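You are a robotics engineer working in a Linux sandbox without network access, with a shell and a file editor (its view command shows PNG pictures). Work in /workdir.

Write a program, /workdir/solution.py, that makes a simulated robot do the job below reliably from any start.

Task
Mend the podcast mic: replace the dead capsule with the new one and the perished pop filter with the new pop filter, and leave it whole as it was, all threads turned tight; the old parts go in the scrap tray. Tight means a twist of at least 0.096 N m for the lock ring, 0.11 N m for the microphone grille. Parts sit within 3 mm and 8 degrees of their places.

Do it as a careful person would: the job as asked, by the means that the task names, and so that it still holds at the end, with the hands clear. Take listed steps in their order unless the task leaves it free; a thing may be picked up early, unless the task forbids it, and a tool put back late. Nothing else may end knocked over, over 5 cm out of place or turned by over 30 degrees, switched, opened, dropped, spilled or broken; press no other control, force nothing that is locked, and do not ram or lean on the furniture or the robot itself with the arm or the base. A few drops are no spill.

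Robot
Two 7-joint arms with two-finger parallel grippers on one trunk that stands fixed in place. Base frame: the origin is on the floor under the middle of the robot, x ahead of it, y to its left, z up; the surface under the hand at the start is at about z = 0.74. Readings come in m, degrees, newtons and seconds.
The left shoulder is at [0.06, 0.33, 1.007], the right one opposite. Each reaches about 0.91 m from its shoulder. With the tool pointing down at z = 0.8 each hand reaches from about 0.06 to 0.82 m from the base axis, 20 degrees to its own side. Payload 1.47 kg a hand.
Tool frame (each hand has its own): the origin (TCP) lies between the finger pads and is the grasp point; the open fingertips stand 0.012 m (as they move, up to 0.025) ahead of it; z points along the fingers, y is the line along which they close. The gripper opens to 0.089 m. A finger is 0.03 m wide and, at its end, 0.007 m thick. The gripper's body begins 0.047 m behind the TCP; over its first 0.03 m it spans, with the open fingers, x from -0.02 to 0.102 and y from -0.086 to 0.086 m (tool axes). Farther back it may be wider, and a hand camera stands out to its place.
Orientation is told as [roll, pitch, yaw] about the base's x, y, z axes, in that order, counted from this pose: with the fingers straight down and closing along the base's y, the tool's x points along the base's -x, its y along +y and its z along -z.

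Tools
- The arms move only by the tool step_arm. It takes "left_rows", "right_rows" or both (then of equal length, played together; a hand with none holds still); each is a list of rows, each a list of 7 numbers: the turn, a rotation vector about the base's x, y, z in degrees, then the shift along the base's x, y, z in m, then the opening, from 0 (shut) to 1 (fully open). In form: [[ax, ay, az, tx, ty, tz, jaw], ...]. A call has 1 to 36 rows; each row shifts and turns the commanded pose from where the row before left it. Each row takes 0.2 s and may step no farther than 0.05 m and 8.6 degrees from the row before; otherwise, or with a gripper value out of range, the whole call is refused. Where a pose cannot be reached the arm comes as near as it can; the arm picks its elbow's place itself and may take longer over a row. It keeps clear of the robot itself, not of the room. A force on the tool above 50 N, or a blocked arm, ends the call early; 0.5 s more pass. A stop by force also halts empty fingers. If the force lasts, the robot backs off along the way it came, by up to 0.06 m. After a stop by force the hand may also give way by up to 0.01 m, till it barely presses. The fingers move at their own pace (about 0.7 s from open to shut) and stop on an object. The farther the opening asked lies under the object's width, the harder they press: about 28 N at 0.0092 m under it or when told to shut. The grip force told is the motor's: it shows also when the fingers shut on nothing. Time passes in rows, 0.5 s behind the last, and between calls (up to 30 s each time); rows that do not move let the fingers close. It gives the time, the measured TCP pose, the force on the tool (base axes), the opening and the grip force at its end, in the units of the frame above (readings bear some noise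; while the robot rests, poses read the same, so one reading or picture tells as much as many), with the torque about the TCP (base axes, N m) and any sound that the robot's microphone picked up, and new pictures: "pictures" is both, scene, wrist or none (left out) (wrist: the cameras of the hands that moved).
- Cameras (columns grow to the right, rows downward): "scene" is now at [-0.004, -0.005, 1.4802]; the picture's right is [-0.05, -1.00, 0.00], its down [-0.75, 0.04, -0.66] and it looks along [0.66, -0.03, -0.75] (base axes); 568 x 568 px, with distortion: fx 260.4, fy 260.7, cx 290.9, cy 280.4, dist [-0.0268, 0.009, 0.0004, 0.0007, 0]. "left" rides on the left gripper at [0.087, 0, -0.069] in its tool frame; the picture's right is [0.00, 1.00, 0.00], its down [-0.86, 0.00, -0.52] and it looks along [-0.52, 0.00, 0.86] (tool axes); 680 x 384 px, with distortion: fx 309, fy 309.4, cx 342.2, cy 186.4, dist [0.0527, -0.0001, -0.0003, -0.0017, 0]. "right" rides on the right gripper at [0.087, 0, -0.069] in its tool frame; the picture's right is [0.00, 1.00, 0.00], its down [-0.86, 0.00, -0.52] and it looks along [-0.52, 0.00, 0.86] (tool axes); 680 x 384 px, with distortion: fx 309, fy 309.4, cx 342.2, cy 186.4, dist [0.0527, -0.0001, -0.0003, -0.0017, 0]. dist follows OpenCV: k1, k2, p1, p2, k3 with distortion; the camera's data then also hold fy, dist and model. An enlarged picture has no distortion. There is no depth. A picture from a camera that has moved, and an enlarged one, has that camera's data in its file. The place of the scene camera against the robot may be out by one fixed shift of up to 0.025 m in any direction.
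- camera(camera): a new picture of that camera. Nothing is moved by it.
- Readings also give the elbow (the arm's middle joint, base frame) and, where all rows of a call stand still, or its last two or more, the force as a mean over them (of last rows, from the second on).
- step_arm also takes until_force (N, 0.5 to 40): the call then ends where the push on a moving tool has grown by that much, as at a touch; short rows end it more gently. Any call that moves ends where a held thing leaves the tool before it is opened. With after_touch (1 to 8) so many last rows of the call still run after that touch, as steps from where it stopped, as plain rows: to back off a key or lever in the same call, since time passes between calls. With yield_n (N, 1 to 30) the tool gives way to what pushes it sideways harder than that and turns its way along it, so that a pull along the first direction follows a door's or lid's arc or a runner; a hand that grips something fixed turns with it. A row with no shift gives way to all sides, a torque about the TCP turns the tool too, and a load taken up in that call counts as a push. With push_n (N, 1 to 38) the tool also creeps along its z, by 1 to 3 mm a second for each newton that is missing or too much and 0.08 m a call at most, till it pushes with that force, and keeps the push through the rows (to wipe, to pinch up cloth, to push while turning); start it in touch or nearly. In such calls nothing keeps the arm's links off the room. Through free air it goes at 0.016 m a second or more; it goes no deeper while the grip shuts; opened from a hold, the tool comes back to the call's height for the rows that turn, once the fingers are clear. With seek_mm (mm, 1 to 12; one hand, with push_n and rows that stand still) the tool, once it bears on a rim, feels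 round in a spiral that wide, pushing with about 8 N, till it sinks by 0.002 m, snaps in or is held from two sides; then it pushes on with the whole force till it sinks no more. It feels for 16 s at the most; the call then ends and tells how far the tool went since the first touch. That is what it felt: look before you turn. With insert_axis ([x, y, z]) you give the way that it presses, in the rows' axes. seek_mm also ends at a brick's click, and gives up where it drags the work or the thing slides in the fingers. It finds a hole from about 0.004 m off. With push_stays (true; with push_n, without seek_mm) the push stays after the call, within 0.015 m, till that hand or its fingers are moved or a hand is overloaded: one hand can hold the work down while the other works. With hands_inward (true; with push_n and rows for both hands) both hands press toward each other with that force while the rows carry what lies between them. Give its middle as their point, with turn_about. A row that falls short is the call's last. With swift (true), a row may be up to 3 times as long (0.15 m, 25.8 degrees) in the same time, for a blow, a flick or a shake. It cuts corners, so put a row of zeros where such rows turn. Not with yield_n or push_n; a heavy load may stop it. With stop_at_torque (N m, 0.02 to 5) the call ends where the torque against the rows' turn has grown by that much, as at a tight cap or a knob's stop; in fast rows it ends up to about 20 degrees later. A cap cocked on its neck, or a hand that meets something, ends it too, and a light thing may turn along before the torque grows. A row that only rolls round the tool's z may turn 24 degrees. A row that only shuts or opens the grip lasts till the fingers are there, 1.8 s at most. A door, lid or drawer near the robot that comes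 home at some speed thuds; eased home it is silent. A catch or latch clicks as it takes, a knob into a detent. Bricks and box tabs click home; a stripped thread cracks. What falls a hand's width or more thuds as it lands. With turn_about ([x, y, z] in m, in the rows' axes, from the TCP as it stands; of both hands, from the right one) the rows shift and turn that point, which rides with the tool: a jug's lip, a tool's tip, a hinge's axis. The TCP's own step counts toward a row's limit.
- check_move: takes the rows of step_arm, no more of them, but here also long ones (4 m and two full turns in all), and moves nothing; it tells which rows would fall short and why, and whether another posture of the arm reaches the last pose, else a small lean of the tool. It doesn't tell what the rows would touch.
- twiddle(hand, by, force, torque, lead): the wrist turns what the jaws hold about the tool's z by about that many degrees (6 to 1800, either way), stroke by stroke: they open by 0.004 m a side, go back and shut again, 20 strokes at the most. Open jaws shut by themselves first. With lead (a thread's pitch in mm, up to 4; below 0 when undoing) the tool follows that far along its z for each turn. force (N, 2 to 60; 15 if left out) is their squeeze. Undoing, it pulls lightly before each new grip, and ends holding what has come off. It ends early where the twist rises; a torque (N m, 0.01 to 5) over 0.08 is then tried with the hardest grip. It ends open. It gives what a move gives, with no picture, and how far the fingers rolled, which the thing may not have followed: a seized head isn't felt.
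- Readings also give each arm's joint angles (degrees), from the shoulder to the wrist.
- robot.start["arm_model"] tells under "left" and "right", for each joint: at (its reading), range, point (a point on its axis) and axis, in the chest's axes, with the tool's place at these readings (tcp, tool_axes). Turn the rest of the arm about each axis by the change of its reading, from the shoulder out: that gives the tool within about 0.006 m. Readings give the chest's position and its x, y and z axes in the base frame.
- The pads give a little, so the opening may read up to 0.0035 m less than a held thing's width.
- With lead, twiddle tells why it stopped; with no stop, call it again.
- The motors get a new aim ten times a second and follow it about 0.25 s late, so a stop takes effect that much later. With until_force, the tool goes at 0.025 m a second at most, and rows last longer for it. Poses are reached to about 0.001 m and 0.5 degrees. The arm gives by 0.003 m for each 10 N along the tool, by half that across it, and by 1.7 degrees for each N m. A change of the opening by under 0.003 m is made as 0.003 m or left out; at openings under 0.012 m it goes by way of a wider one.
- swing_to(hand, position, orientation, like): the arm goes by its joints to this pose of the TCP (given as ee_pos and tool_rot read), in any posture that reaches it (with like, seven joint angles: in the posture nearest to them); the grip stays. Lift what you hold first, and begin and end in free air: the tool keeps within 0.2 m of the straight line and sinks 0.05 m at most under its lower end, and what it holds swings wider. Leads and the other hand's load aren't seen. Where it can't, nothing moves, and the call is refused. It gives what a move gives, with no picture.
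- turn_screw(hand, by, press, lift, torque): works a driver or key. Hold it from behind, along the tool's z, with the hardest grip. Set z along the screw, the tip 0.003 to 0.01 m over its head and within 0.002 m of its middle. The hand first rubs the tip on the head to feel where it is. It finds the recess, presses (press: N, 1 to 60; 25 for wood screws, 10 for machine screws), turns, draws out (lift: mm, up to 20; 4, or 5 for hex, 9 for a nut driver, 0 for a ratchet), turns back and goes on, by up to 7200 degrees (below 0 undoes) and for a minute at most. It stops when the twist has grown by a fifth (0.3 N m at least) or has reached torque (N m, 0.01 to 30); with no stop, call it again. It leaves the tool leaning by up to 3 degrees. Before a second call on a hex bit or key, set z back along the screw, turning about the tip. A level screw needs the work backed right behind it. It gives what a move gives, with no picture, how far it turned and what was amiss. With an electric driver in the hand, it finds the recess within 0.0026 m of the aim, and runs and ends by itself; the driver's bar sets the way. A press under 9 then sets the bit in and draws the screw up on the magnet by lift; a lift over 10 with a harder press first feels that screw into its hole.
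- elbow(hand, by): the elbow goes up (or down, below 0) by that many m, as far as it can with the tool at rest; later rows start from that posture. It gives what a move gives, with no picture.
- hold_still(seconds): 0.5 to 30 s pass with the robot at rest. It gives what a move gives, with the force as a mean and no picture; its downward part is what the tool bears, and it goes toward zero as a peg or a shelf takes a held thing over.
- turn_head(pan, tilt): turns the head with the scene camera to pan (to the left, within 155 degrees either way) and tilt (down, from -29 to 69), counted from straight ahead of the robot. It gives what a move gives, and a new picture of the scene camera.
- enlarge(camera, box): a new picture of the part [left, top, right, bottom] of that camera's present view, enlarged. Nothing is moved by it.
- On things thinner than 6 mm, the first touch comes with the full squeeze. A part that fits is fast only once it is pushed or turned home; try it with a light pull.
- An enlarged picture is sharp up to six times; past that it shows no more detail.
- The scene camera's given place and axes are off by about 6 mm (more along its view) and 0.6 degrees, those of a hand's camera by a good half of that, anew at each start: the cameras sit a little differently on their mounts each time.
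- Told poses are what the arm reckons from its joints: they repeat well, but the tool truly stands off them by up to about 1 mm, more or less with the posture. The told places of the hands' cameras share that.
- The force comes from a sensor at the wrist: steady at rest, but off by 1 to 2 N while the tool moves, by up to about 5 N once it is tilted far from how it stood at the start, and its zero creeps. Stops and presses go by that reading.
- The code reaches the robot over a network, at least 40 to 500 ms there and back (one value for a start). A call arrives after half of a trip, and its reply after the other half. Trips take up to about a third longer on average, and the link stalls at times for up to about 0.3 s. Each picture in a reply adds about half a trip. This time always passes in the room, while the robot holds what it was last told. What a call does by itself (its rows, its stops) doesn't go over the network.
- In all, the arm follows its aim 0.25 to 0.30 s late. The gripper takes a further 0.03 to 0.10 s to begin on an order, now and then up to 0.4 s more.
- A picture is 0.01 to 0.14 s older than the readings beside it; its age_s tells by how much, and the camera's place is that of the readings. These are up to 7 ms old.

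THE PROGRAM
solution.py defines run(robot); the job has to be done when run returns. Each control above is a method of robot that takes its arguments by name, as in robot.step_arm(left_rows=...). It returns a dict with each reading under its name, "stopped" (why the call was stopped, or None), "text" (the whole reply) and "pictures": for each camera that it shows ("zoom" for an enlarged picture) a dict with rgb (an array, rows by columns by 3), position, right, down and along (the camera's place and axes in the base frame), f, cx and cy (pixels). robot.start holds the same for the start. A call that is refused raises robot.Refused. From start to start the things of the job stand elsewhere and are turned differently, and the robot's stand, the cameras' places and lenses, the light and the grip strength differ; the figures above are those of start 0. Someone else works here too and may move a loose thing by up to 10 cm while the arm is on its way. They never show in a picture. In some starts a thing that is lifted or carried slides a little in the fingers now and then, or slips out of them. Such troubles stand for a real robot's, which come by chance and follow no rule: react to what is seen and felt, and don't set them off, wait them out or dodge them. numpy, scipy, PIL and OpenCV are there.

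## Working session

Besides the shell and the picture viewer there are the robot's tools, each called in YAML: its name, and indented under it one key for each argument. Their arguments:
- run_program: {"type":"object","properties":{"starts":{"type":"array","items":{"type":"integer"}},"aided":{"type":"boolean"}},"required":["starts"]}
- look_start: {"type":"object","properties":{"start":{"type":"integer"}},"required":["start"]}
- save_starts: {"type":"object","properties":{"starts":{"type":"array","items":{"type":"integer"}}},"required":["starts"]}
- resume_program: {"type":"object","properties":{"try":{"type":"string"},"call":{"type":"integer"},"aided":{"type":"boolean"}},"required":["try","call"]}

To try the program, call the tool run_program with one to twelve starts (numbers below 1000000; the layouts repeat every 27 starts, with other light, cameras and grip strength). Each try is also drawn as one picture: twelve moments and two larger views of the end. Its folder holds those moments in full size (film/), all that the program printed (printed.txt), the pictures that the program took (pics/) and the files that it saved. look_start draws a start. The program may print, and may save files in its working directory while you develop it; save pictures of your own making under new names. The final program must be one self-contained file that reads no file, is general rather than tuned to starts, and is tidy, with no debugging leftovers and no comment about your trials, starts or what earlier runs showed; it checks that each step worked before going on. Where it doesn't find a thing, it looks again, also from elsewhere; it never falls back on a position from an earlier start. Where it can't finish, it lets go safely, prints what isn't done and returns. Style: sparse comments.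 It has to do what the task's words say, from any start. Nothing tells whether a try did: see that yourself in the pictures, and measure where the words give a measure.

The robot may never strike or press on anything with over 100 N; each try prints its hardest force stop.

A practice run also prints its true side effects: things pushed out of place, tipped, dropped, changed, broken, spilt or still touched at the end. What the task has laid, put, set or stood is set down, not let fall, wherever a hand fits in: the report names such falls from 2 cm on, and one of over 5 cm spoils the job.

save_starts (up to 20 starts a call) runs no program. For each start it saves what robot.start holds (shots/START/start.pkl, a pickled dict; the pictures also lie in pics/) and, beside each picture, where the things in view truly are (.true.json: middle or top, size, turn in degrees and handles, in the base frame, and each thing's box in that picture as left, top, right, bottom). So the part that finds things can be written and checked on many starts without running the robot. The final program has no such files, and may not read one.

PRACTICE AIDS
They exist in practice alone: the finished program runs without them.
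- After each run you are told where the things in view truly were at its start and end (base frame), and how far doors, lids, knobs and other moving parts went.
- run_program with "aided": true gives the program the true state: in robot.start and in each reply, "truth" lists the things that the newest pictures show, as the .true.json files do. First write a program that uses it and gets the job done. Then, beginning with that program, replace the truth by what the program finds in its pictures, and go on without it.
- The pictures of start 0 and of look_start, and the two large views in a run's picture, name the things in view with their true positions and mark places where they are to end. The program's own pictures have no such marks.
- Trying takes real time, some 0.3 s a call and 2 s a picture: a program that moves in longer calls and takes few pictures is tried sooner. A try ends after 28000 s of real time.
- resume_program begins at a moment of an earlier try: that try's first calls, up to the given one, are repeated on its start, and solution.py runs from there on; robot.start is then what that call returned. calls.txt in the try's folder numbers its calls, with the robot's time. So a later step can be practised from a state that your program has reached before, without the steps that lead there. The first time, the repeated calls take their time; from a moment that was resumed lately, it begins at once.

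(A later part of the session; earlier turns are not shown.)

```bash
cd /workdir/dev; head -c 29000 p4_job.py
```

```text
TIPPING_LEANS = {"upright": (0.0, 10.0, 20.0), "lying": (AHEAD,), "flipped": (BACK,)}


class Job:
    def __init__(self, robot):
        self.left, self.right = self.hands = [Hand(robot, side) for side in SHOULDER]
        self.parts = parts()
        (self.foam, self.grille, self.old_filter, self.cap, self.lock, self.damper,
         self.old_capsule, self.new_capsule, self.new_filter) = self.parts
        self.stack = list(self.parts[6::-1])
        self.mic = self.tray = self.worker = None
        self.free = np.zeros(GRID.shape[:2], bool)

    # What stands where

    def on_mic(self, part):
        return Body(part.shape, at(self.mic, part.seat))

    def mic_bodies(self, but=None):
        frame = [Body(shape, at(self.mic, z)) for shape, z in ((STAND, TABLE), (NECK, TABLE), (HEAD, 0.826))]
        return frame + [self.on_mic(part) for part in self.stack if part is not but]

    def bodies(self, but=None):
        return self.mic_bodies(but) + [part.body for part in self.parts if part.body and part is not but]

    def in_view(self, hand, but=None):
        return self.bodies(but) + ([hand.carried] if hand.load not in (None, but) else [])

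    def note_table(self, hand, view):
        """Bring the map of the bare mat and the tray's place up to date."""
        hiding = self.in_view(hand)
        colours = view.sample(grid_at(TABLE), hiding) - hand.mat
        self.free = np.where(np.isnan(colours[..., 0]) | is_shade(colours), self.free, is_mat(colours))
        self.tray = tray_in(view, hand.mat, hiding) or self.tray

    def room(self):
        """How far the mat is bare round each place, leaving out what only looks like it elsewhere."""
        room = ndimage.distance_transform_edt(self.free) * GRID_STEP
        patches, _ = ndimage.label(room > 0.01)
        return room * (patches > 0) * np.isin(patches, patches[np.linalg.norm(GRID - self.mic, axis=-1) < 0.11])

    def on_table(self, xy):
        outline = cv2.convexHull(np.vstack([GRID[self.room() > 0], self.mic]).astype(np.float32))
        return cv2.pointPolygonTest(outline, (float(xy[0]), float(xy[1])), True) > -0.025

    def look_round(self, hand, ahead):
        hand.opening, views = FULL_OPENING, []
        if hand.aim[2] < 0.99:
            hand.go(hand.within_reach(at(hand.aim, 1.0)))
        for y in (0.14, 0.38):
            hand.go([ahead, hand.sign * y, 1.03], yaw=0, lean=0, settle=1)
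            views.append(hand.look())
        hand.mat, hand.resting = mat_colour(views), True
        return [(view, hand.mat) for view in views]

    def survey(self):
        """Find the mic by its windshield and stand, then the tray, the bare mat and the new parts."""
        for ahead in (0.40, 0.48, 0.32):
            seen = self.look_round(self.left, ahead) + self.look_round(self.right, ahead)
            stands = [view.locate(Body(STAND, at(xy, TABLE)), LEVEL, 0.06, count=4)
                      for view, mat in seen for score, xy in spots(view, mat, self.foam, 0.875)[:2] if score > 0.25]
            stand, quality = max(stands, key=lambda fit: fit[1], default=(None, 0))
            if quality > 0.25:
                break
        else:
            raise Trouble("the mic is not in view")
        self.mic = stand.foot[:2]
        hiding = self.mic_bodies() + [self.on_mic(self.foam).shifted(0.015 * heading(a)) for a in range(0, 360, 90)]
        trays = [tray_in(view, mat, hiding) for view, mat in seen]
        self.tray = min(filter(None, trays), key=lambda tray: tray[0], default=None)
        self.free = np.any([is_mat(view.sample(grid_at(TABLE), hiding) - mat) for view, mat in seen], 0)
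        for part in (self.new_capsule, self.new_filter):
            self.spot(self.right, part)

    def calibrate(self, hand):
        """Seen from three sides, the mic gives its own place and how the camera sits on the hand."""
        views, hand.correction = [], np.zeros(6)
        for turn in (0, 90, 180):
            self.travel(hand, hand.within_reach(at(self.mic, 0.955)), hand.yaw_at(self.mic, turn))
            views.append(hand.zoom(at(self.mic, 0.80), 0.1))
        feet = [view.locate(self.on_mic(self.foam), np.eye(3), 0.02, count=2)[0].foot for view in views]
        ways = np.vstack([np.hstack([LEVEL.T, -view.tool]) for view in views])
        rough = np.linalg.lstsq(ways, np.concatenate(feet - UP * self.foam.seat), rcond=None)[0]
        bodies = [Body(STAND, at(rough, TABLE)), Body(FOAM, at(rough, self.foam.seat))]
        hand.correction, (stand, foam) = calibrate(views, bodies, np.r_[rough[2:], 0, 0, 0])
        self.mic = stand.foot[:2]
        for view in views:
            view.correct(hand.correction)
            found, quality = view.fit(stand, LEVEL, others=self.mic_bodies()[1:])
            if quality < 0.55 or max(norm(self.mic - body.foot[:2]) for body in (found, foam)) > 0.002:
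                raise Trouble("the mic is not where it was seen")

    def get_ready(self):
        self.survey()
        spare = {hand: hand.spare_reach(at(self.mic, 0.95)) for hand in self.hands}
        self.worker = self.right if spare[self.right] > min(0.04, spare[self.left]) else self.left
        for hand in sorted(self.hands, key=lambda hand: hand is self.worker):
            self.calibrate(hand)

    # Getting about

    def safe_height(self, hand):
        return max(body.foot[2] + body.shape.height for body in self.mic_bodies()) + 0.012 + hand.hang

    def travel(self, hand, goal, yaw, lean=0.0):
        """Go up, over the mic and down to the goal, the other hand being out of the way."""
        for other in self.hands:
            if other is not hand:
                self.rest(other)
        self.fly(hand, goal, yaw, lean)

    def fly(self, hand, goal, yaw, lean=0.0):
        hand.resting = False
        if norm((goal - hand.aim)[:2]) > 0.02 or abs(yaw - hand.yaw) > 10 or lean != hand.lean:
            z = self.safe_height(hand) + 0.025 * (max(abs(lean), abs(hand.lean)) >= AHEAD)
            if hand.aim[2] < z - 0.003:
                hand.go(hand.within_reach(at(hand.aim, z), hand.yaw, hand.lean))
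            if abs(hand.lean) >= AHEAD:
                hand.go(hand.within_reach(hand.aim), lean=0.0)
            if abs(yaw - hand.yaw) > 80 and not hand.lean and norm(goal - hand.aim) > 0.003:
                hand.go(yaw=yaw + np.clip(hand.azimuth(hand.aim) - hand.azimuth(goal), -60, 60))
            hand.raise_elbow()
            if abs(lean) >= AHEAD:
                hand.go(hand.within_reach(hand.within_reach(at(goal, z)), yaw, lean), yaw=yaw, lean=0.0)
            if goal[2] < z - 0.003:
                hand.go(hand.within_reach(at(goal, z), yaw, lean), yaw=yaw, lean=lean)
        if goal[2] < hand.low - 0.003:
            hand.go(hand.within_reach(at(goal, min(hand.low, hand.aim[2])), yaw, lean), yaw=yaw, lean=lean)
            hand.go(goal, settle=1, until_force=6)
        else:
            hand.go(goal, yaw=yaw, lean=lean, settle=1)

    def rest(self, hand):
        if not hand.resting:
            self.fly(hand, np.array([0.40, hand.sign * 0.38, 1.03]), hand.sign * 15)
            hand.resting = True

    def go_over_mic(self):
        """Bring the working hand over the mic, and see exactly where that stands now."""
        hand = self.worker
        for _ in range(4):
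            self.travel(hand, at(self.mic, max(0.925, self.safe_height(hand))), hand.yaw_at(self.mic))
            stand, *others = self.in_view(hand)
            found, quality = hand.zoom(stand.middle, 0.085).locate(stand, LEVEL, 0.006, others, count=1)
            if quality < 0.6:
                found, quality = hand.look().locate(stand, LEVEL, 0.11, count=6)
                self.mic = found.foot[:2] if quality > 0.2 else self.mic
                continue
            shift = found.foot[:2] - self.mic
            self.mic = self.mic + shift * (1 if norm(shift) > 0.0006 else 0.4)
            if norm(shift) < 0.004:
                return
        raise Trouble("the mic is not in view")

    def best_way(self, hand, part, ways):
        """Of these ways, each (TCP, yaw, lean), the easiest that keeps the hand clear of all else; or None."""
        others, points, rated = self.bodies(part), gripper_points(part.wide), []
        for tcp, yaw, lean in ways:
            turn = abs(yaw - hand.azimuth(tcp))
            wrist_straight = lean == BACK and abs(turn - 180) < 45
            if hand.spare_reach(tcp + 0.05 * UP, yaw, lean) > -0.003 and not wrist_straight:
                there = tcp + points @ tool_axes(yaw, lean).T
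                room = min(body.distance(there) for body in others)
                if self.tray:
                    room = min(room, np.maximum(abs(self.inside_tray(there[:, :2])) - 0.006, there[:, 2] - TRAY_RIM).min())
                if room > 0.002:
                    rated.append((min(room, 0.01) - 2e-5 * abs(turn - 25) - 3e-4 * abs(lean), tcp, yaw, lean))
        return max(rated, key=lambda way: way[0])[1:] if rated else None

    def way_in(self, hand, part, body, leans):
        """How the hand best gets at a part that rests there."""
        yaws, ways = [hand.yaw_at(body.middle, turn) for turn in range(-10, 310, 20)], []
        if body.posture == "lying":
            ends = sorted(hand.yaw_at(body.middle, turn) for turn in (-15, 315))
            to_foot = bearing(-body.axis) + np.array([0, 180] if leans == (0.0,) else [0])
            yaws = np.clip(hand.nearest_yaw(to_foot, body.middle, 360), *ends)
        for lean in leans:
            for yaw in yaws:
                ways.append((part.grip(body, yaw, lean), yaw, lean))
        return self.best_way(hand, part, ways)

    def way_down(self, hand, cost, level):
        """The cheapest cell at which the hand can put its part down, and the way to do that."""
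        part, lean = hand.load, hand.setting_lean
        for _ in range(60):
            cell = np.unravel_index(cost.argmin(), cost.shape)
            if np.isinf(cost[cell]):
                break
            ways = []
            for yaw in (hand.yaw_at(GRID[cell], turn) for turn in range(-10, 310, 20)):
                axes = tool_axes(yaw, lean)
                held = Body(part.shape, axes @ hand.held.foot, axes @ hand.held.axis)
                rests = at_rest(part.shape, GRID[cell], level, held.axis)
                if rests.posture == "upright" or self.way_in(hand, part, rests, TIPPING_LEANS[rests.posture]):
                    ways.append((at(GRID[cell] - held.middle[:2], level - held.bottom), yaw, lean))
            way = self.best_way(hand, part, ways)
            if way:
                return cell, way
            cost = np.where(np.linalg.norm(GRID - GRID[cell], axis=-1) < 0.02, np.inf, cost)
        raise Trouble(f"there is no room for the {part.name}")

    def parking_costs(self, part, hands):
        """How poorly each place on the mat suits a part that these hands are to reach."""
        room, distance = self.room(), np.linalg.norm(GRID - self.mic, axis=-1)
        fits = (room > part.shape.radius + 0.015) & (distance > 0.105)
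        cost = distance + np.maximum(0, GRID[..., 0] - self.mic[0])
        cost += 6 * np.maximum(0, 0.14 - distance) + 3 * np.maximum(0, part.shape.radius + 0.045 - room)
        for other in self.parts:
            if other.body and other is not part:
                apart = np.linalg.norm(GRID - other.body.middle[:2], axis=-1) - other.shape.radius - part.shape.radius
                fits &= apart > 0.02
                cost += 5 * np.maximum(0, 0.05 - apart)
        for hand in hands:
            fits &= hand.spare_reach(grid_at(0.85)) > 0.01
        return np.where(fits, cost, np.inf)

    def tray_costs(self):
        """How poorly each place suits as one in the tray, beside what is in it already."""
        _, middle, long_side = self.tray
        room = self.inside_tray(GRID)
        cost = np.abs(np.linalg.norm(GRID - middle, axis=-1) - 0.02) + 0.05 * (GRID - middle) @ long_side
        cost += 3 * np.maximum(0, 0.05 - room) + 5 * np.maximum(0, 0.005 - self.left.spare_reach(grid_at(0.84)))
        for other in (self.old_capsule, self.old_filter):
            if other.body:
                cost += 8 * np.maximum(0, 0.048 - np.linalg.norm(GRID - other.body.middle[:2], axis=-1))
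        return np.where(room > 0.025, cost, np.inf)

    def inside_tray(self, xy):
        """How far inside the tray's rim."""
        _, middle, long_side = self.tray
        sides = np.array([long_side, [-long_side[1], long_side[0]]])
        return (TRAY_SIZE / 2 - np.abs((xy - middle) @ sides.T)).min(-1)

    # Parts on the table

    def looks_like(self, hand, view, part, body):
        colours = view.colours_of(body, self.in_view(hand, part))
        if len(colours) < 6:
            return False
        colour = np.median(colours, 0)
        grain_fits = colour[3] > 0.1 if part is self.grille else colour[3] < 0.14
        return grain_fits and same_hue(colour, hand.mat, part.colour)

    def sight(self, hand, part, reach=0.012, known=True):
        """Look closely where a part is thought to stand; tells whether it does, and notes its exact place."""
        view = hand.zoom(part.body.middle, max(part.shape.radius, part.shape.height / 2) + reach + 0.008)
        others = self.in_view(hand, part)
        tilts = [UP] * (part.body.posture == "lying")
        body, quality = view.locate(part.body, LEVEL, reach, others, tilts=tilts)
        radius = 0.005 + np.linalg.norm((body.skin() - body.middle)[:, :2], axis=1).max()
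        ring = np.array([at(body.middle, body.bottom) + radius * heading(a) for a in range(0, 360, 15)])
        around = view.sample(ring, [body]) - hand.mat
        level = BOARD if np.sum(around[:, 0] > 0.2) > np.sum(around[:, 0] <= 0.2) else TABLE
        if abs(level - body.bottom) > 0.003:
            ray = body.middle - view.eye
            body, quality = view.fit(body.shifted(ray * (level - body.bottom) / ray[2]), LEVEL, tilts, others)
        if quality < (0.45 if part is self.grille else 0.6) or not (known or self.looks_like(hand, view, part, body)):
            return False
        part.body = body
        return True

    def spot(self, hand, part):
        """Look for a part from where the hand is; tells whether it was found."""
        part.body = None
        view = hand.look()
        self.note_table(hand, view)
        found = spots(view, hand.mat, part, TABLE + part.shape.height / 2, self.in_view(hand))
        found = [spot for spot in found if self.on_table(spot[1])]
        if part.near is not None:
            found.sort(key=lambda spot: norm(spot[1] - part.near) - spot[0])
        for _, xy in found[:3]:
            part.body = Body(part.shape, at(xy, TABLE))
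            if self.sight(hand, part, 0.015, known=False):
                return True
        part.body = None
        return False

    def find(self, hand, part):
        """Search for a part that is not where it was last seen: from here, then from all over the table."""
        if part.body:
            part.near = part.body.middle[:2]
            if self.spot(hand, part):
                return
        lookouts = [self.mic + offset for offset in ((-0.08, -0.25), (-0.12, 0), (-0.08, 0.25), (0.03, -0.12))]
        for lookout in [part.near] * (part.near is not None) + lookouts:
            hand = self.left if lookout[1] > 0.1 else self.right if lookout[1] < -0.1 else hand
            self.travel(hand, hand.within_reach(at(lookout, 1.0)), hand.yaw_at(lookout))
            if self.spot(hand, part):
                return
        raise Trouble(f"the {part.name} is not in view")

    def close_on(self, hand, part):
        hand.jaws(part.squeeze)
        if hand.gap > part.width + 0.0015:
            hand.jaws(part.squeeze)
        widest = part.width if part.body is None or part.body.posture == "upright" else 2 * part.shape.radius
        if not part.width - 0.0045 < hand.gap < widest + 0.004:
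            raise Trouble(f"the fingers did not get hold of the {part.name}")

    def pick(self, hand, part, leans):
        """Take a part from the table; tells whether the hand could get at it with one of these leans."""
        way = self.way_in(hand, part, part.body, leans)
        if way is None:
            return False
        tcp, yaw, lean = way
        hand.opening, expected = part.wide, part.body
        self.travel(hand, tcp + 0.05 * UP, yaw, lean)
        if not self.sight(hand, part):
            self.find(hand, part)
        if norm(part.body.middle - expected.middle) > 0.012 or part.body.axis @ expected.axis < 0.985:
            return True
        tcp = part.grip(part.body, yaw, lean)
        if norm(part.body.middle - expected.middle) > 0.002:
            hand.go(at(tcp, hand.aim[2]))
        if hand.lower(tcp[2], 5, tcp) and hand.position[2] > tcp[2] + 0.003 or not self.sight(hand, part, 0.004):
            raise Trouble(f"the fingers are not round the {part.name}")
        tcp = part.grip(part.body, yaw, lean)
        if norm((tcp - hand.position)[:2]) > 0.0012:
            hand.go(tcp)
        self.close_on(hand, part)
        across = hand.axes[:, 1]
        stood, part.body = part.body, None
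        hand.take(part, stood.shifted(across * ((hand.position - stood.middle) @ across)))
        hand.go(hand.aim + 0.02 * UP, step=0.007)
        return True

    def inspect(self, hand):
        """See that the hand still has its part, and how far that has slid down; tells whether it hangs true."""
        part, reach = hand.load, 0.007 + hand.load.shape.height / 6
        expected = hand.carried.shifted(-reach / 2 * UP)
        view = hand.zoom(expected.middle, part.shape.height / 2 + 0.03)
        body, quality = view.locate(expected, [UP], reach, tilts=[hand.axes[:, 1]])
        if part.soft and not (quality > 0.4 and self.looks_like(hand, view, part, body)):
            hand.lose()
        if quality < 0.4:
            return False
        slid = body.middle[2] - hand.carried.middle[2]
        if abs(slid) > 0.0012:
            hand.take(part, hand.carried.shifted(slid * UP))
        return body.tilt < (8 if part.soft else 5)

    def set_down(self, hand, costs, level):
        """Put the part in the hand on the place of least cost, after a look at it."""
        part, cell, rated = hand.load, None, None
        for _ in range(6):
            cost = costs()
            if cell and cost[cell] < rated + 0.04:
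                break
            cell, (tcp, yaw, lean) = self.way_down(hand, cost, level)
            rated, looking = cost[cell], lean * (abs(lean) < AHEAD)
            self.travel(hand, hand.within_reach(at(tcp, self.safe_height(hand)), yaw, looking), yaw, looking)
            self.note_table(hand, hand.look())
        else:
            raise Trouble(f"no place stays free for the {part.name}")
        if hand.carried.tilt < 3:
            self.inspect(hand)
        if lean != hand.lean:
            self.fly(hand, at(tcp, hand.low), yaw, lean)
        else:
            hand.go(at(tcp, hand.low))
        z = level + hand.hang
        hand.lower(z - (0.004 if part.soft else 0.008), 3)
        if hand.position[2] > z + 0.012:
            raise Trouble(f"something is in the way of the {part.name}")
        part.body, hand.load = at_rest(part.shape, hand.carried.middle, level, hand.carried.axis), None
        hand.jaws(part.wide - 0.004)
        hand.go(hand.aim + 0.05 * UP, settle=1)
        if lean:
            self.fly(hand, at(part.body.middle, hand.low), yaw)
        if not self.sight(hand, part, 0.012 if lean else 0.006, known=not lean):
            self.find(hand, part)

    def park(self, hand, takers):
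        part = hand.load
        self.set_down(hand, lambda: self.parking_costs(part, [hand, *takers]), TABLE)

    def fetch(self, hand, part):
        """Get a part into this hand; one that is tipped or hard to get at is first stood in a better place."""
        for _ in range(9):
            if hand.load is part:
                return
            if part.body is None:
                self.find(hand, part)
            posture = part.body.posture
            takers = sorted(self.hands, key=lambda taker: -taker.spare_reach(part.body.middle))
            plans = [(taker, leans) for leans in (TIPPING_LEANS[posture], (0.0,)) for taker in takers]
            for taker, leans in [(hand, (0.0,))] * (posture == "upright") + plans:
                if self.pick(taker, part, leans):
                    break
            else:
                break
            if taker.load and (taker is not hand or taker.lean or posture != "upright"):
                self.park(taker, [hand])
        part.body = None
        raise Trouble(f"the {part.name} is out of reach")

    def scrap(self, part):
        if self.tray is None:
            self.rest(self.left)
            self.note_table(self.left, self.left.look())
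        if self.tray is None:
            raise Trouble("the scrap tray is not in view")
        if part.body and self.inside_tray(part.body.middle[:2]) > 0.012:
            return
        self.fetch(self.left, part)
        self.set_down(self.left, self.tray_costs, TRAY_FLOOR)
        if self.inside_tray(part.body.middle[:2]) < 0.012:
            raise Trouble(f"the {part.name} is not in the tray")

    # Work on the mic

    def seen_on_mic(self, part):
        """How far above its seat the part sits on the mic, or None if it is not there."""
        hand, body = self.worker, self.on_mic(part)
        view = hand.zoom(body.middle, max(0.035, 0.7 * part.shape.height))
        others, across = self.in_view(hand, part), hand.axes[:, 1]
        found, quality = view.locate(body.shifted(0.003 * UP), [UP], 0.008, others, also=[across])
        if quality < 0.5 or norm(found.foot[:2] - self.mic) > 0.003 or not self.looks_like(hand, view, part, found):
            return None
        return found.foot[2] - part.seat

    def stroke_ends(self):
        return sorted(self.worker.yaw_at(self.mic, turn) for turn in (0, 305))

    def regrip(self, part, yaw):
        hand = self.worker
        hand.jaws(part.width + 0.011)
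        hand.go(at(self.mic, hand.aim[2]), yaw=yaw)
        self.close_on(hand, part)

    def twist(self, part, degrees, **options):
        hand = self.worker
        return hand.move(at(self.mic, hand.aim[2] + part.pitch * degrees / 360), yaw=hand.yaw + degrees, **options)

    def unscrew(self, part):
        hand, (first, last) = self.worker, self.stroke_ends()
        for stroke in range(7):
            self.regrip(part, first)
            self.twist(part, last - first)
            if stroke >= 3 and not hand.move(hand.aim + 0.006 * UP, step=0.003, until_force=5):
                return
        raise Trouble(f"the {part.name} does not come off its thread")

    def screw(self, part):
        """Run the thread down in strokes, then tighten by feel."""
        hand, (last, first), turned = self.worker, self.stroke_ends(), 0.0
        self.regrip(part, first)
        idle, seated = hand.read("moment")[2], False
        while not seated:
            if turned > 1900:
                raise Trouble(f"the {part.name} does not take its thread")
            if hand.yaw - last < 10:
                self.regrip(part, first)
            before, fast = hand.yaw, turned < 950
            degrees = min(hand.yaw - last, 960 - turned if fast else 240)
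            seated = self.twist(part, -degrees, roll=23.5 if fast else 8, stop_at_torque=0.25 if fast else 0.13)
            turned += before - hand.yaw
        if hand.yaw - last < 35:
            self.regrip(part, hand.yaw + 60)
        for _ in range(12):
            hand.move(yaw=hand.yaw - 3, settle=1)
            if hand.read("moment")[2] - idle > 0.24:
                return turned
        raise Trouble(f"the {part.name} is not tight")

    def loosen_filter(self):
        """It takes a hard squeeze to pull its rim free, but only a light grip leaves the cap inside it behind."""
        hand = self.worker
        idle, seated = hand.read("ft_force")[2], hand.position[2]
        hand.jaws(0.02, settle=3)
        for _ in range(4):
            hand.move(hand.aim + 0.002 * UP, step=0.001, settle=1)
            if hand.position[2] > seated + 0.0015 and idle - hand.read("ft_force")[2] < 3:
                break
        hand.restart()

    def pull_off(self, part):
        hand = self.worker
        hand.opening = part.wide
        self.go_over_mic()
        if hand.lower(part.seat + part.hold, 6, self.mic):
            raise Trouble(f"something is in the way of the {part.name}")
        if part is self.old_filter:
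            self.loosen_filter()
        if part.pitch:
            self.unscrew(part)
        else:
            self.close_on(hand, part)
        gripped = hand.position
        self.stack.remove(part)
        hand.take(part, Body(part.shape, gripped - part.hold * UP))
        guard = {} if part.soft else {"until_force": 8}
        if hand.move(at(self.mic, self.safe_height(hand) - 0.01), step=0.005, **guard):
            hand.move(gripped, step=0.003)
            self.stack.append(part)
            hand.load = None
            raise Trouble(f"the {part.name} is stuck")
        hand.go(at(self.mic, self.safe_height(hand) + 0.005), settle=1)
        self.inspect(hand)

    def take_off(self, part):
        hand, scrap = self.worker, part in (self.old_filter, self.old_capsule)
        if part not in self.stack and part.body is None and not hand.load:
            self.go_over_mic()
            if self.seen_on_mic(part) is None:
                self.find(hand, part)
            else:
                self.stack.append(part)
        if part in self.stack:
            self.pull_off(part)
        if hand.load and scrap and hand is self.left:
            self.scrap(part)
        elif hand.load:
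            self.park(hand, self.hands if scrap else [])

    def insert(self, part):
        """Lower the part in the hand onto its seat, or onto the start of its thread."""
        hand = self.worker
        goal = at(self.mic, part.seat + 2.9 * part.pitch) + hand.position - hand.carried.foot
        hand.go(at(goal, hand.aim[2]))
        for _ in range(4):
            hand.lower(goal[2] - 0.002, 3 if part is self.new_filter else 6)
            if hand.position[2] - goal[2] < (0.008 if part is self.foam else 0.0015):
                return
            caught = hand.position[2]
            hand.play([hand.row()] * 2, push_n=5, seek_mm=2.5)
            hand.restart()
            if hand.position[2] > caught - 0.0015:
                hand.move(at(goal, caught + 0.0015))
        raise Trouble(f"the {part.name} does not go onto the mic")

    def press_home(self, part):
        hand = self.worker
        hand.jaws(0.0)
        hand.lower(part.seat + part.shape.height + fingertip(0) - 0.001, 6, self.mic)
        hand.go(at(self.mic, self.safe_height(hand) + 0.01))
        hand.jaws(part.wide, settle=1)

    def put_on(self, part):
        hand = self.worker
        if part in self.stack:
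            self.take_off(part)
        self.fetch(hand, part)
        self.go_over_mic()
        if not self.inspect(hand):
            raise Trouble(f"the {part.name} has shifted in the fingers")
        self.insert(part)
        self.stack.append(part)
        hand.load = None
        if part.pitch:
            self.screw(part)
        hand.jaws(part.wide)
        hand.go(at(self.mic, self.safe_height(hand) + 0.01), settle=1)
        high = self.seen_on_mic(part)
        if part is self.foam and high is not None and high > 0.0012:
            self.press_home(part)
            high = self.seen_on_mic(part)
        if high is None or abs(high) > 0.003:
            raise Trouble(f"the {part.name} does not sit right")

    # The whole job

    def recover(self):
        """Get both hands empty and clear after a step that went wrong."""
        for hand in self.hands:
            if hand.resting or self.worker is None:
                continue
            hand.restart()
            try:
                if hand.load:
                    self.inspect(hand)
                    hand.go(hand.within_reach(at(hand.aim, self.safe_height(hand)), hand.yaw, hand.lean), step=0.01)
                    self.park(hand, self.hands)
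            except Trouble as trouble:
                print(f"Trouble: {trouble}")
            if not hand.load:
                hand.jaws(min(FULL_OPENING, hand.gap + 0.012))
                hand.move(hand.within_reach(at(hand.aim, self.safe_height(hand)), hand.yaw, hand.lean), step=0.015)

    def attempt(self, step, *arguments):
        for tries_left in range(5, -1, -1):
            try:
                return step(*arguments)
            except Trouble as trouble:
                print(f"Trouble: {trouble}")
                self.recover()
                if not tries_left:
                    raise

    def steps(self):
        off = self.parts[:7]
        on = self.new_capsule, self.damper, self.lock, self.cap, self.new_filter, self.grille, self.foam
        return ([("find the mic", self.get_ready)]
          
```

```bash
cd /workdir/dev; tail -c +29001 p4_job.py
```

```text
      + [(f"take off the {part.name}", self.take_off, part) for part in off]
                + [(f"scrap the {part.name}", self.scrap, part) for part in (self.old_capsule, self.old_filter)]
                + [(f"fit the {part.name}", self.put_on, part) for part in on])


def run(robot):
    job = Job(robot)
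    steps = job.steps()
    try:
        while steps:
            job.attempt(*steps[0][1:])
            steps.pop(0)
        print("The mic is mended.")
    except Trouble:
        print("Not done: " + "; ".join(step[0] for step in steps))
    for hand in job.hands:
        job.rest(hand)
```

```bash
cd /workdir/dev; cat debug.py debug2.py; echo ------; cat exp.sh; echo -----; cat res.py; echo -----; cat build.sh lg.sh odd.sh mk2.sh; echo ----; cat off.py; cat ed.py
```

```text
# ---- debug layer ----
import pickle as _pickle, sys as _sys, time as _time, traceback as _tb, builtins as _b
class Spy:
    def __init__(s, robot):
        s.r = robot; s.start = robot.start; s.Refused = robot.Refused; s.truth = {}; s.now = {}; s.data = []; s.n = 0
        s.log = open('log.txt', 'w'); s.t = 0; s.last = robot.start; s.up('start', {}, robot.start); s.cpu = _time.process_time()
    def note(s, *a):
        s.log.write('# ' + ' '.join(str(np.round(x, 4).tolist()) if isinstance(x, (np.ndarray, float)) else str(x) for x in a) + '\n'); s.log.flush()
    def where(s):
        f = _sys._getframe(2); names = []
        while f:
            if f.f_code.co_name not in ('<lambda>', 'call', 'run', '_run', '<module>', 'play', 'up') and 'solution' in f.f_code.co_filename: names.append(f.f_code.co_name)
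            f = f.f_back
        return '<'.join(names[:6])
    def up(s, name, k, r):
        t = r.get('truth')
        if t is not None:
            s.now = {x['name']: x for x in (t['things'] if isinstance(t, dict) else t)}; s.truth.update(s.now)
        s.t = r.get('t', s.t); s.last = {**s.last, **{a: b for a, b in r.items() if a != 'pictures'}}
        side = 'left' if 'left_rows' in k or k.get('hand') == 'left' or k.get('camera') == 'left' else 'right'
        d = ''
        for key, v in k.items():
            if key.endswith('_rows'):
                a = np.array(v); d += ' n%d turn%s shift%s jaw%.4f' % (len(a), np.round(a[:, :3].sum(0), 1).tolist(), np.round(a[:, 3:6].sum(0) * 1000, 1).tolist(), a[-1, 6] * 0.089)
            elif key not in ('hand', 'camera'): d += ' %s=%s' % (key, v)
        L = s.last; g = lambda n: L.get(side + '_' + n)
        line = '%d %.1f %s %s%s' % (s.n, s.t, name, side[0].upper(), d)
        if name not in ('camera', 'enlarge'):
            line += ' -> p%s r%s F%s M%s gap%s g%s j%s' % (g('ee_pos'), g('tool_rot'), g('ft_force'), g('moment'), g('finger_gap'), g('gripper_force'), [round(x) for x in g('joint angles')])
        if r.get('stopped'): line += ' STOP ' + str(r['stopped'])
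        extra = {a: r[a] for a in r if a not in s.start and 'joints allow' not in a and 'mean' not in a and not any(w in a for w in ('taken', 'times'))}
        if extra and name != 'start': line += ' EXTRA ' + str(extra)
        for cam, p in (r.get('pictures') or {}).items():
            line += ' pic%d' % len(s.data)
            s.data.append(dict(tag=s.where() + ' ' + cam, pic=p, truth=dict(s.now), all=dict(s.truth), side=side, pos=np.array(g('ee_pos')), rot=np.array(g('tool_rot')), gap=g('finger_gap'), t=s.t, call=s.n))
        s.log.write(line.replace(', ', ',') + ' @' + s.where() + '\n'); s.log.flush(); s.n += 1
        return r
    def __getattr__(s, n):
        def call(**k): return s.up(n, k, getattr(s.r, n)(**k))
        return call
    def save(s):
        for d in s.data:
            d['pic'] = {**d['pic'], 'rgb': cv2.imencode('.png', d['pic']['rgb'])[1]}
        _pickle.dump(s.data, open('data.pkl', 'wb'))
_view = Hand.view
def _hview(self, picture):
    self.robot.data[-1].update(mount=self.mount, correction=self.correction.copy(), mat=getattr(self, 'mat', None)); return _view(self, picture)
Hand.view = _hview
_run = run
def run(robot):
    global SPY
    SPY = Spy(robot)
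    try:
        _run(SPY)
    except Exception:
        print(_tb.format_exc()[-1500:]); SPY.note(_tb.format_exc())
    print('t %.0f calls %d cpu %.0f' % (SPY.t, SPY.n, _time.process_time() - SPY.cpu)); SPY.save()

_TN = {'grille': 'microphone grille'}
def _truth(part):
    t = SPY.now.get(_TN.get(part.name, part.name))
    return t
def _wrap(cls, name, after):
    f = getattr(cls, name)
    def g(self, *a, **k):
        try: r = f(self, *a, **k)
        except Trouble as e:
            SPY.note('!!', name, 'raised', e); raise
        try: after(self, r, *a, **k)
        except Exception as e: SPY.note('debug error', name, repr(e))
        return r
    setattr(cls, name, g)
_Q = []
def _loc(self, r, body, *a, **k): _Q.append('q%.2f d%s t%.1f' % (r[1], np.round((r[0].foot - body.foot) * 1000, 1).tolist(), r[0].tilt))
_wrap(View, 'locate', _loc)
def _ll(self, r, hand, view, part, body):
    c = view.colours_of(body, self.in_view(hand, part)) - hand.mat
    _Q.append('col%s n%d %s' % (np.round(np.median(c, 0).astype(float), 2).tolist() if len(c) else None, len(c), r))
_wrap(Job, 'looks_like', _ll)
def _q():
    s = ' | '.join(_Q); _Q.clear(); return s
def _err(part, body):
    t = _truth(part)
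    if t is None or body is None: return 'truth? ' + ('unseen' if t is None else str((t['centre'], t['tilt'])))
    return 'err%s tilt%s' % (np.round((body.middle - t['centre']) * 1000, 1).tolist(), t['tilt'])
_wrap(Job, 'sight', lambda s, r, hand, part, *a, **k: SPY.note('SIGHT', part.name, r, part.body.posture, round(bearing(part.body.axis)), part.body.middle, _err(part, part.body), _q()))
_wrap(Job, 'inspect', lambda s, r, hand: SPY.note('INSPECT', hand.load.name, r, 'held', np.round(hand.held.foot * 1000, 1), _err(hand.load, hand.carried), _q()))
_wrap(Job, 'seen_on_mic', lambda s, r, part: SPY.note('ONMIC', part.name, r, _err(part, s.on_mic(part)), _q()))
def _mic(s):
    t = SPY.now.get('podcast mic'); return 'true %s yaw %s' % (t['centre'], t['yaw']) if t else ''
_wrap(Job, 'go_over_mic', lambda s, r: SPY.note('MIC', s.mic, _mic(s), _q()))
_wrap(Job, 'calibrate', lambda s, r, hand: SPY.note('CALIB', hand.side, hand.correction * 1000, s.mic, _mic(s), _q()))
_wrap(Job, 'survey', lambda s, r: SPY.note('SURVEY mic', s.mic, 'tray', *(s.tray or [None]), *[h.mat.astype(float) for h in s.hands]))
_wrap(Job, 'screw', lambda s, r, part: SPY.note('SCREW', part.name, r))
def _park(s, r, hand, *a):
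    SPY.data.append(dict(tag='map', pic=dict(rgb=np.dstack([s.free * np.uint8(200)] * 3)), call=SPY.n))
_wrap(Job, 'park', _park)
_cal = calibrate
def calibrate(*a, **k):
    r = _cal(*a, **k); _Q.append('apart %s' % (np.round((r[1][0].foot - r[1][1].foot)[:2] * 1000, 1))); return r
_att = Job.attempt
def _attempt(self, step, *a):
    SPY.note('==== STEP', step.__name__, *[p.name for p in a], 't', SPY.t, 'call', SPY.n); return _att(self, step, *a)
Job.attempt = _attempt
_STATES = {}
def _b2(b): return None if b is None else (b.foot.tolist(), b.axis.tolist())
def _state(j):
    return dict(mic=None if j.mic is None else np.array(j.mic).tolist(), tray=j.tray and (float(j.tray[0]), j.tray[1].tolist(), j.tray[2].tolist()), worker=j.worker and j.worker.side,
        free=np.packbits(j.free).tobytes(), stack=[p.name for p in j.stack], parts={p.name: (_b2(p.body), None if p.near is None else list(p.near)) for p in j.parts},
        hands=[dict(correction=h.correction.tolist(), mat=None if h.mat is None else h.mat.tolist(), resting=h.resting, load=h.load and h.load.name, held=_b2(h.held) if h.load else None, opening=float(h.opening)) for h in j.hands])
_att2 = Job.attempt
def _attempt2(self, step, *a):
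    _STATES[SPY.n - 1] = (step.__name__, [p.name for p in a], _state(self)); _pickle.dump(_STATES, open('states.pkl', 'wb'))
    return _att2(self, step, *a)
Job.attempt = _attempt2
------
#!/bin/sh
# exp.sh RUN CALL <<EOF defining exp(j) : resume state + experiment instead of the steps
cd /workdir/dev; ./build.sh dbg; ./py.sh res.py $1 $2
cat >> ../solution.py <<'E2'
def shots(j, part, tag):
    """pictures of a part from several sides and heights"""
    hand = max(j.hands, key=lambda h: h.spare_reach(part.body.middle)); m = part.body.middle
    for z, turn, reach in ((1.0, 0, .015), (0.83, 20, .012), (0.83, 110, .012), (0.83, 220, .012)):
        j.travel(hand, hand.within_reach(at(m, z)), hand.yaw_at(m, turn))
        if z > .99: hand.look(); SPY.data[-1]['tag'] = 'wide ' + tag + ' ' + part.name
        hand.zoom(m, max(part.shape.radius, part.shape.height / 2) + reach + 0.008)
        SPY.data[-1].update(tag='shot ' + tag + ' ' + part.name, body=_b2(part.body))
    SPY.note('SHOT', tag, part.name, _truth(part) and [_truth(part)[k] for k in ('centre', 'tilt', 'yaw')])
def _xsteps(j):
    _rsteps(j); exp(j); return []
Job.steps = _xsteps
E2
cat >> ../solution.py; python3 -m py_compile ../solution.py
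-----
"""res.py RUN CALL : append a resume harness (state saved at that call) to solution.py"""
import sys,glob,pickle,zlib,base64
S=pickle.load(open(sorted(glob.glob('/workdir/runs/%s*/states.pkl'%sys.argv[1]))[-1],'rb'))
if len(sys.argv)<3: print({k:v[:2] for k,v in S.items()}); sys.exit()
s=S[int(sys.argv[2])]
open('/workdir/solution.py','a').write('''
import zlib as _z, base64 as _64
_STEP, _ARGS, _S = _pickle.loads(_z.decompress(_64.b64decode(%r)))
_steps = Job.steps
def _rsteps(j):
    P = {p.name: p for p in j.parts}; B = lambda p, b: b and Body(p.shape, np.array(b[0]), np.array(b[1]))
    j.mic = np.array(_S['mic']); j.tray = _S['tray'] and tuple(np.array(v) for v in _S['tray']); j.worker = j.left if _S['worker'] == 'left' else j.right
    j.free = np.unpackbits(np.frombuffer(_S['free'], np.uint8))[:j.free.size].reshape(j.free.shape) > 0
    j.stack = [P[n] for n in _S['stack']]
    for n, (b, near) in _S['parts'].items(): P[n].body = B(P[n], b); P[n].near = None if near is None else np.array(near)
    for h, d in zip(j.hands, _S['hands']):
        h.correction = np.array(d['correction']); h.mat = np.array(d['mat']); h.resting = d['resting']; h.opening = d['opening']
        h.load = d['load'] and P[d['load']]; h.held = B(h.load, d['held']); h.slipped_at = h.position
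    steps = _steps(j); i = [(s[1].__name__, [p.name for p in s[2:]]) for s in steps].index((_STEP, _ARGS))
    return steps[i:i + %d]
Job.steps = _rsteps
'''%(base64.b64encode(zlib.compress(pickle.dumps(s))).decode(), int(sys.argv[3]) if len(sys.argv)>3 else 99))
print(s[:2])
-----
#!/bin/sh
# build.sh [dbg]
cd /workdir/dev; cat p1_base.py p2_vision.py shapes.py p3_hand.py p4_job.py > ../solution.py
[ "$1" = dbg ] && cat debug.py debug2.py >> ../solution.py
python3 -m py_compile ../solution.py && wc -l ../solution.py
#!/bin/sh
# lg.sh RUN [from] [to] : compact log lines of calls from..to (with notes)
f=$(ls -d /workdir/runs/$1*/ | tail -1)log.txt
awk -v a=${2:-0} -v b=${3:-99999} '/^[0-9]/{n=$1} n>=a&&n<=b' $f | sed -e 's/step_arm/arm/; s/ turn\[-\?0.0,-\?0.0,-\?0.0\]//; s/ shift\[-\?0.0,-\?0.0,-\?0.0\]//; s/<attempt<_attempt//; s/<g</</g; s/<g</</g; s/<g$//; s/stopped in row/row/' | cut -c1-${W:-260}
#!/bin/sh
# odd.sh RUNPREFIX : unusual notes per run
for d in /workdir/runs/$1*/; do echo "== $(basename $d) $(tail -1 $d/printed.txt)"
awk '/^[0-9]/{n=$1; if($0~/heard/){match($0,/.heard.[^}]*/); print n, substr($0,RSTART,60)}; if($0~/passed its limit|blocked|left the tool/){match($0,/STOP.{0,90}/); print n, substr($0,RSTART,100), substr($0,index($0," @"),60)}} /^# (SIGHT.* False|INSPECT.* False|ONMIC.* None|!!|Traceback|debug)/{print n, substr($0,1,'${W:-210}')}' $d/log.txt; done
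#!/bin/sh
# base+vision+shapes+hand + stdin + debug
cd /workdir; (cat dev/p1_base.py dev/p2_vision.py dev/shapes.py dev/p3_hand.py; cat; cat dev/debug.py) > solution.py; python3 -m py_compile solution.py
----
"""offline helpers"""
import sys,os,json,glob; sys.path.insert(0,'/workdir/dev')
from load import load
from PIL import Image
for f in ('p1_base','p2_vision','shapes'):
    if os.path.exists(f'/workdir/dev/{f}.py'): exec(compile(open(f'/workdir/dev/{f}.py').read(),f,'exec'))
np.set_printoptions(precision=2,suppress=True,linewidth=170)
CAMERA=np.array([0.087,0,-0.069]); CAMERA_AXES=np.array([[0.0,1.0,0.0],[-0.855,0.0,-0.5186],[-0.5186,0.0,0.855]])
def view(d,c=None):
    c=d.get('correction',np.zeros(6)) if c is None else c
    r=d['rot']; return View(d['pic'],d['pos'],tool_axes(r[2],-r[1],r[0]),d['gap'],d.get('mount',(CAMERA,CAMERA_AXES.T)),c)
def draw(v,bodies,others=(),gain=1.6,up=1,crop=None,text=''):
    im=np.clip(v.rgb*gain,0,255).astype(np.uint8)
    if up!=1: im=cv2.resize(im,None,fx=up,fy=up,interpolation=cv2.INTER_CUBIC)
    for b in bodies:
        P,N=v.edges(b,[o for o in list(bodies)+list(others) if o is not b])
        for u in v.project(P): cv2.circle(im,tuple(((u+.5)*up*8-4).round().astype(int)),8,(255,0,255),-1,cv2.LINE_AA,3)
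    if crop is not None:
        c=(v.project(bodies[0].middle)*up).astype(int); h=int(crop*v.scale(bodies[0].middle)*up)
        im=cv2.resize(cv2.getRectSubPix(im,(2*h,2*h),(float(c[0]),float(c[1]))),(440,440),interpolation=cv2.INTER_AREA)
    cv2.putText(im,text,(3,14),0,0.45,(255,255,0),1)
    return im
def sheet(ims,cols=3,name='a',w=None):
    if w: ims=[cv2.resize(i,(w,int(i.shape[0]*w/i.shape[1])),interpolation=cv2.INTER_AREA) for i in ims]
    h=max(i.shape[0] for i in ims); w=max(i.shape[1] for i in ims)
    W=np.zeros((h*((len(ims)+cols-1)//cols),w*min(cols,len(ims)),3),np.uint8)
    for k,i in enumerate(ims): W[h*(k//cols):h*(k//cols)+i.shape[0],w*(k%cols):w*(k%cols)+i.shape[1]]=i
    Image.fromarray(W).save(f'/workdir/pics/{name}.png')
XY=np.eye(3)[:2]
def rough(views,m):
    A=[];b=[]
    for v in views:
        v.correct(np.zeros(6)); f=v.search(Body(FOAM,at(m,0.846)),np.eye(3),0.02); f,q=v.fit(f,np.eye(3))
        A.append(np.hstack([np.eye(3)[:,:2],-v.tool])); b.append(f.foot-UP*0.846)
    p=np.linalg.lstsq(np.vstack(A),np.concatenate(b),rcond=None)[0]
    return p[:2],np.r_[p[2:],0,0,0]
def stats(v,b,others=()):
    P,N,T,W=v.match(b,others,0.0015); e=v.misfit(P,N,T)*1000
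    L=(P-b.foot)@b.axes; out=np.sign(((v.project(P+0.001*(L*[1,1,0]/np.hypot(L[:,0],L[:,1])[:,None])@b.axes.T)-v.project(P))*N).sum(1))
    eye=(v.eye-b.foot)@b.axes; ang=np.abs(wrapped(np.degrees(np.arctan2(L[:,1],L[:,0])-np.arctan2(eye[1],eye[0]))))
    return np.c_[np.hypot(L[:,0],L[:,1])*1000,L[:,2]*1000,ang,-e*out,W]
def table(S,shape):
    S=np.vstack(S); used=np.zeros(len(S),bool)
    for r,z in shape.corners*1000:
        k=(abs(S[:,0]-r)<0.02)&(abs(S[:,1]-z)<0.02); used|=k
        if k.any(): print('  r%.1f z%.1f'%(r,z),' '.join('%3d:%5.2f(%d w%.1f)'%(a,np.median(S[j,3]),j.sum(),S[j,4].mean()) for a in range(0,180,30) for j in [k&(S[:,2]>=a)&(S[:,2]<a+30.01)] if j.any()))
    k=~used
    if k.any(): print('  sides',' '.join('z%d:%5.2f(%d w%.1f)'%(a,np.median(S[j,3]),j.sum(),S[j,4].mean()) for a in range(0,70,8) for j in [k&(S[:,1]>=a)&(S[:,1]<a+8)] if j.any()))
def sub(f, *pairs):
    p='/workdir/dev/'+f; s=open(p).read()
    for a,b in zip(pairs[::2],pairs[1::2]):
        assert s.count(a)==1,(s.count(a),a)
        s=s.replace(a,b)
    open(p,'w').write(s)
```

```bash
cd /workdir/dev; cat /tmp/items.py; echo ------; cat /tmp/t.py; echo -----; cat load.py; cat dsheet.py; ls ../runs | tail -30
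```

```text
from off import *
import time,pickle
P={p.name:p for p in parts()}
TN={'grille':'microphone grille'}
def items():
    for run in ('053_start11','054_start11','057_start11'):
        for i,d in enumerate(load(run)):
            if d['tag'].startswith('shot'):
                name=d['tag'].split(' ',2)[2]; t=d['truth'][TN.get(name,name)]
                ax=np.array(d['body'][1])*(-1 if run[:3]=='057' else 1)
                if t['tilt']>170: ax=-UP
                yield run,i,d,name,at_rest(P[name].shape,np.array(t['centre']),TABLE,ax)
    for run in ('049_start7','048_start3'):
        seen={}
        log=open(glob.glob('/workdir/runs/%s/log.txt'%run)[0]).read().split('\n'); D=load(run)
        for a,b in zip(log,log[1:]):
            if b.startswith('# SIGHT') and ' True ' in b and ' enlarge ' in a:
                name=b[8:b.index(' True')]; i=int(a.split(' pic')[1].split()[0]); d=D[i]; t=d['truth'].get(TN.get(name,name))
                seen[name]=seen.get(name,0)+1
                if t and seen[name]<3: yield run,i,d,name,at_rest(P[name].shape,np.array(t['centre']),round(t['centre'][2]-P[name].shape.height/2,3),UP)
------
exec(open('/tmp/items.py').read())
from multiprocessing import Pool
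def job(a):
    run,i,d,name,b=a; v=view(d); t0=time.time(); rng=np.random.default_rng(i)
    g=b.shifted(at(rng.uniform(-.005,.005,2),0))
    if run[:3] in('048','049') and i<14: v.correct(np.zeros(6))
    out=[(*v.evidence(f),q,float(f.axis@b.axis),norm(f.middle-b.middle),f.posture) for f,q in v.recognise(g,0.015)]
    return run,i,name,b.posture,out,time.time()-t0
if __name__=='__main__':
    for run,i,name,post,out,t in Pool(2).map(job,list(items())):
        good=[o for o in out if o[3]>0.98 and (o[4]<0.004 or i<14)]; bad=sorted([o for o in out if o not in good and o[3]<0.9],key=lambda o:-o[0])
        g=max(good) if good else (0,0,0)
        print(run[:3],i,name[:12].ljust(12),post.ljust(7),'good %.1f %.2f q%.2f'%g[:3],'| bad',' '.join('%.1f %.2f q%.2f %s%+.1f'%(*o[:3],o[5][0],o[3]) for o in bad[:2]),'t%.1f'%t,'<<<' if bad and bad[0][0]>g[0] else '')
-----
import pickle,glob,cv2,numpy as np
def load(run):
    f=run if run.endswith('.pkl') else sorted(glob.glob('/workdir/runs/%s*/data.pkl'%run))[-1]
    D=pickle.load(open(f,'rb'))
    for d in D:
        if d['pic']['rgb'].ndim<3: d['pic']['rgb']=cv2.imdecode(d['pic']['rgb'],1)
    return D
import sys,pickle,re
from PIL import Image,ImageDraw
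from load import load
D=load(sys.argv[1]); pat=sys.argv[2]
cols=int(sys.argv[3]) if len(sys.argv)>3 else 3; w=int(sys.argv[4]) if len(sys.argv)>4 else 520
S=[(i,d) for i,d in enumerate(D) if re.search(pat,d['tag'])]
ims=[Image.fromarray(d['pic']['rgb']) for i,d in S]
ims=[i.resize((w,int(i.height*w/i.width))) for i in ims]
h=max(i.height for i in ims)
W=Image.new('RGB',(w*min(cols,len(ims)),h*((len(ims)+cols-1)//cols)))
for k,(im,(i,d)) in enumerate(zip(ims,S)):
    ImageDraw.Draw(im).text((4,4),'%d %s'%(i,d['tag']),fill=(255,255,0)); W.paste(im,(w*(k%cols),h*(k//cols)))
W.save('/workdir/pics/a.png'); print(len(S),W.size)
040_start1
041_start1
042_start1
043_start1
044_start1
045_start1
046_start1
047_start0
047_start1
048_start0
048_start2
048_start3
048_start4
048_start5
048_start6
049_start10
049_start11
049_start12
049_start6
049_start7
049_start8
049_start9
050_start12
051_start12
052_start12
053_start11
054_start11
055_start11
056_start11
057_start11
```

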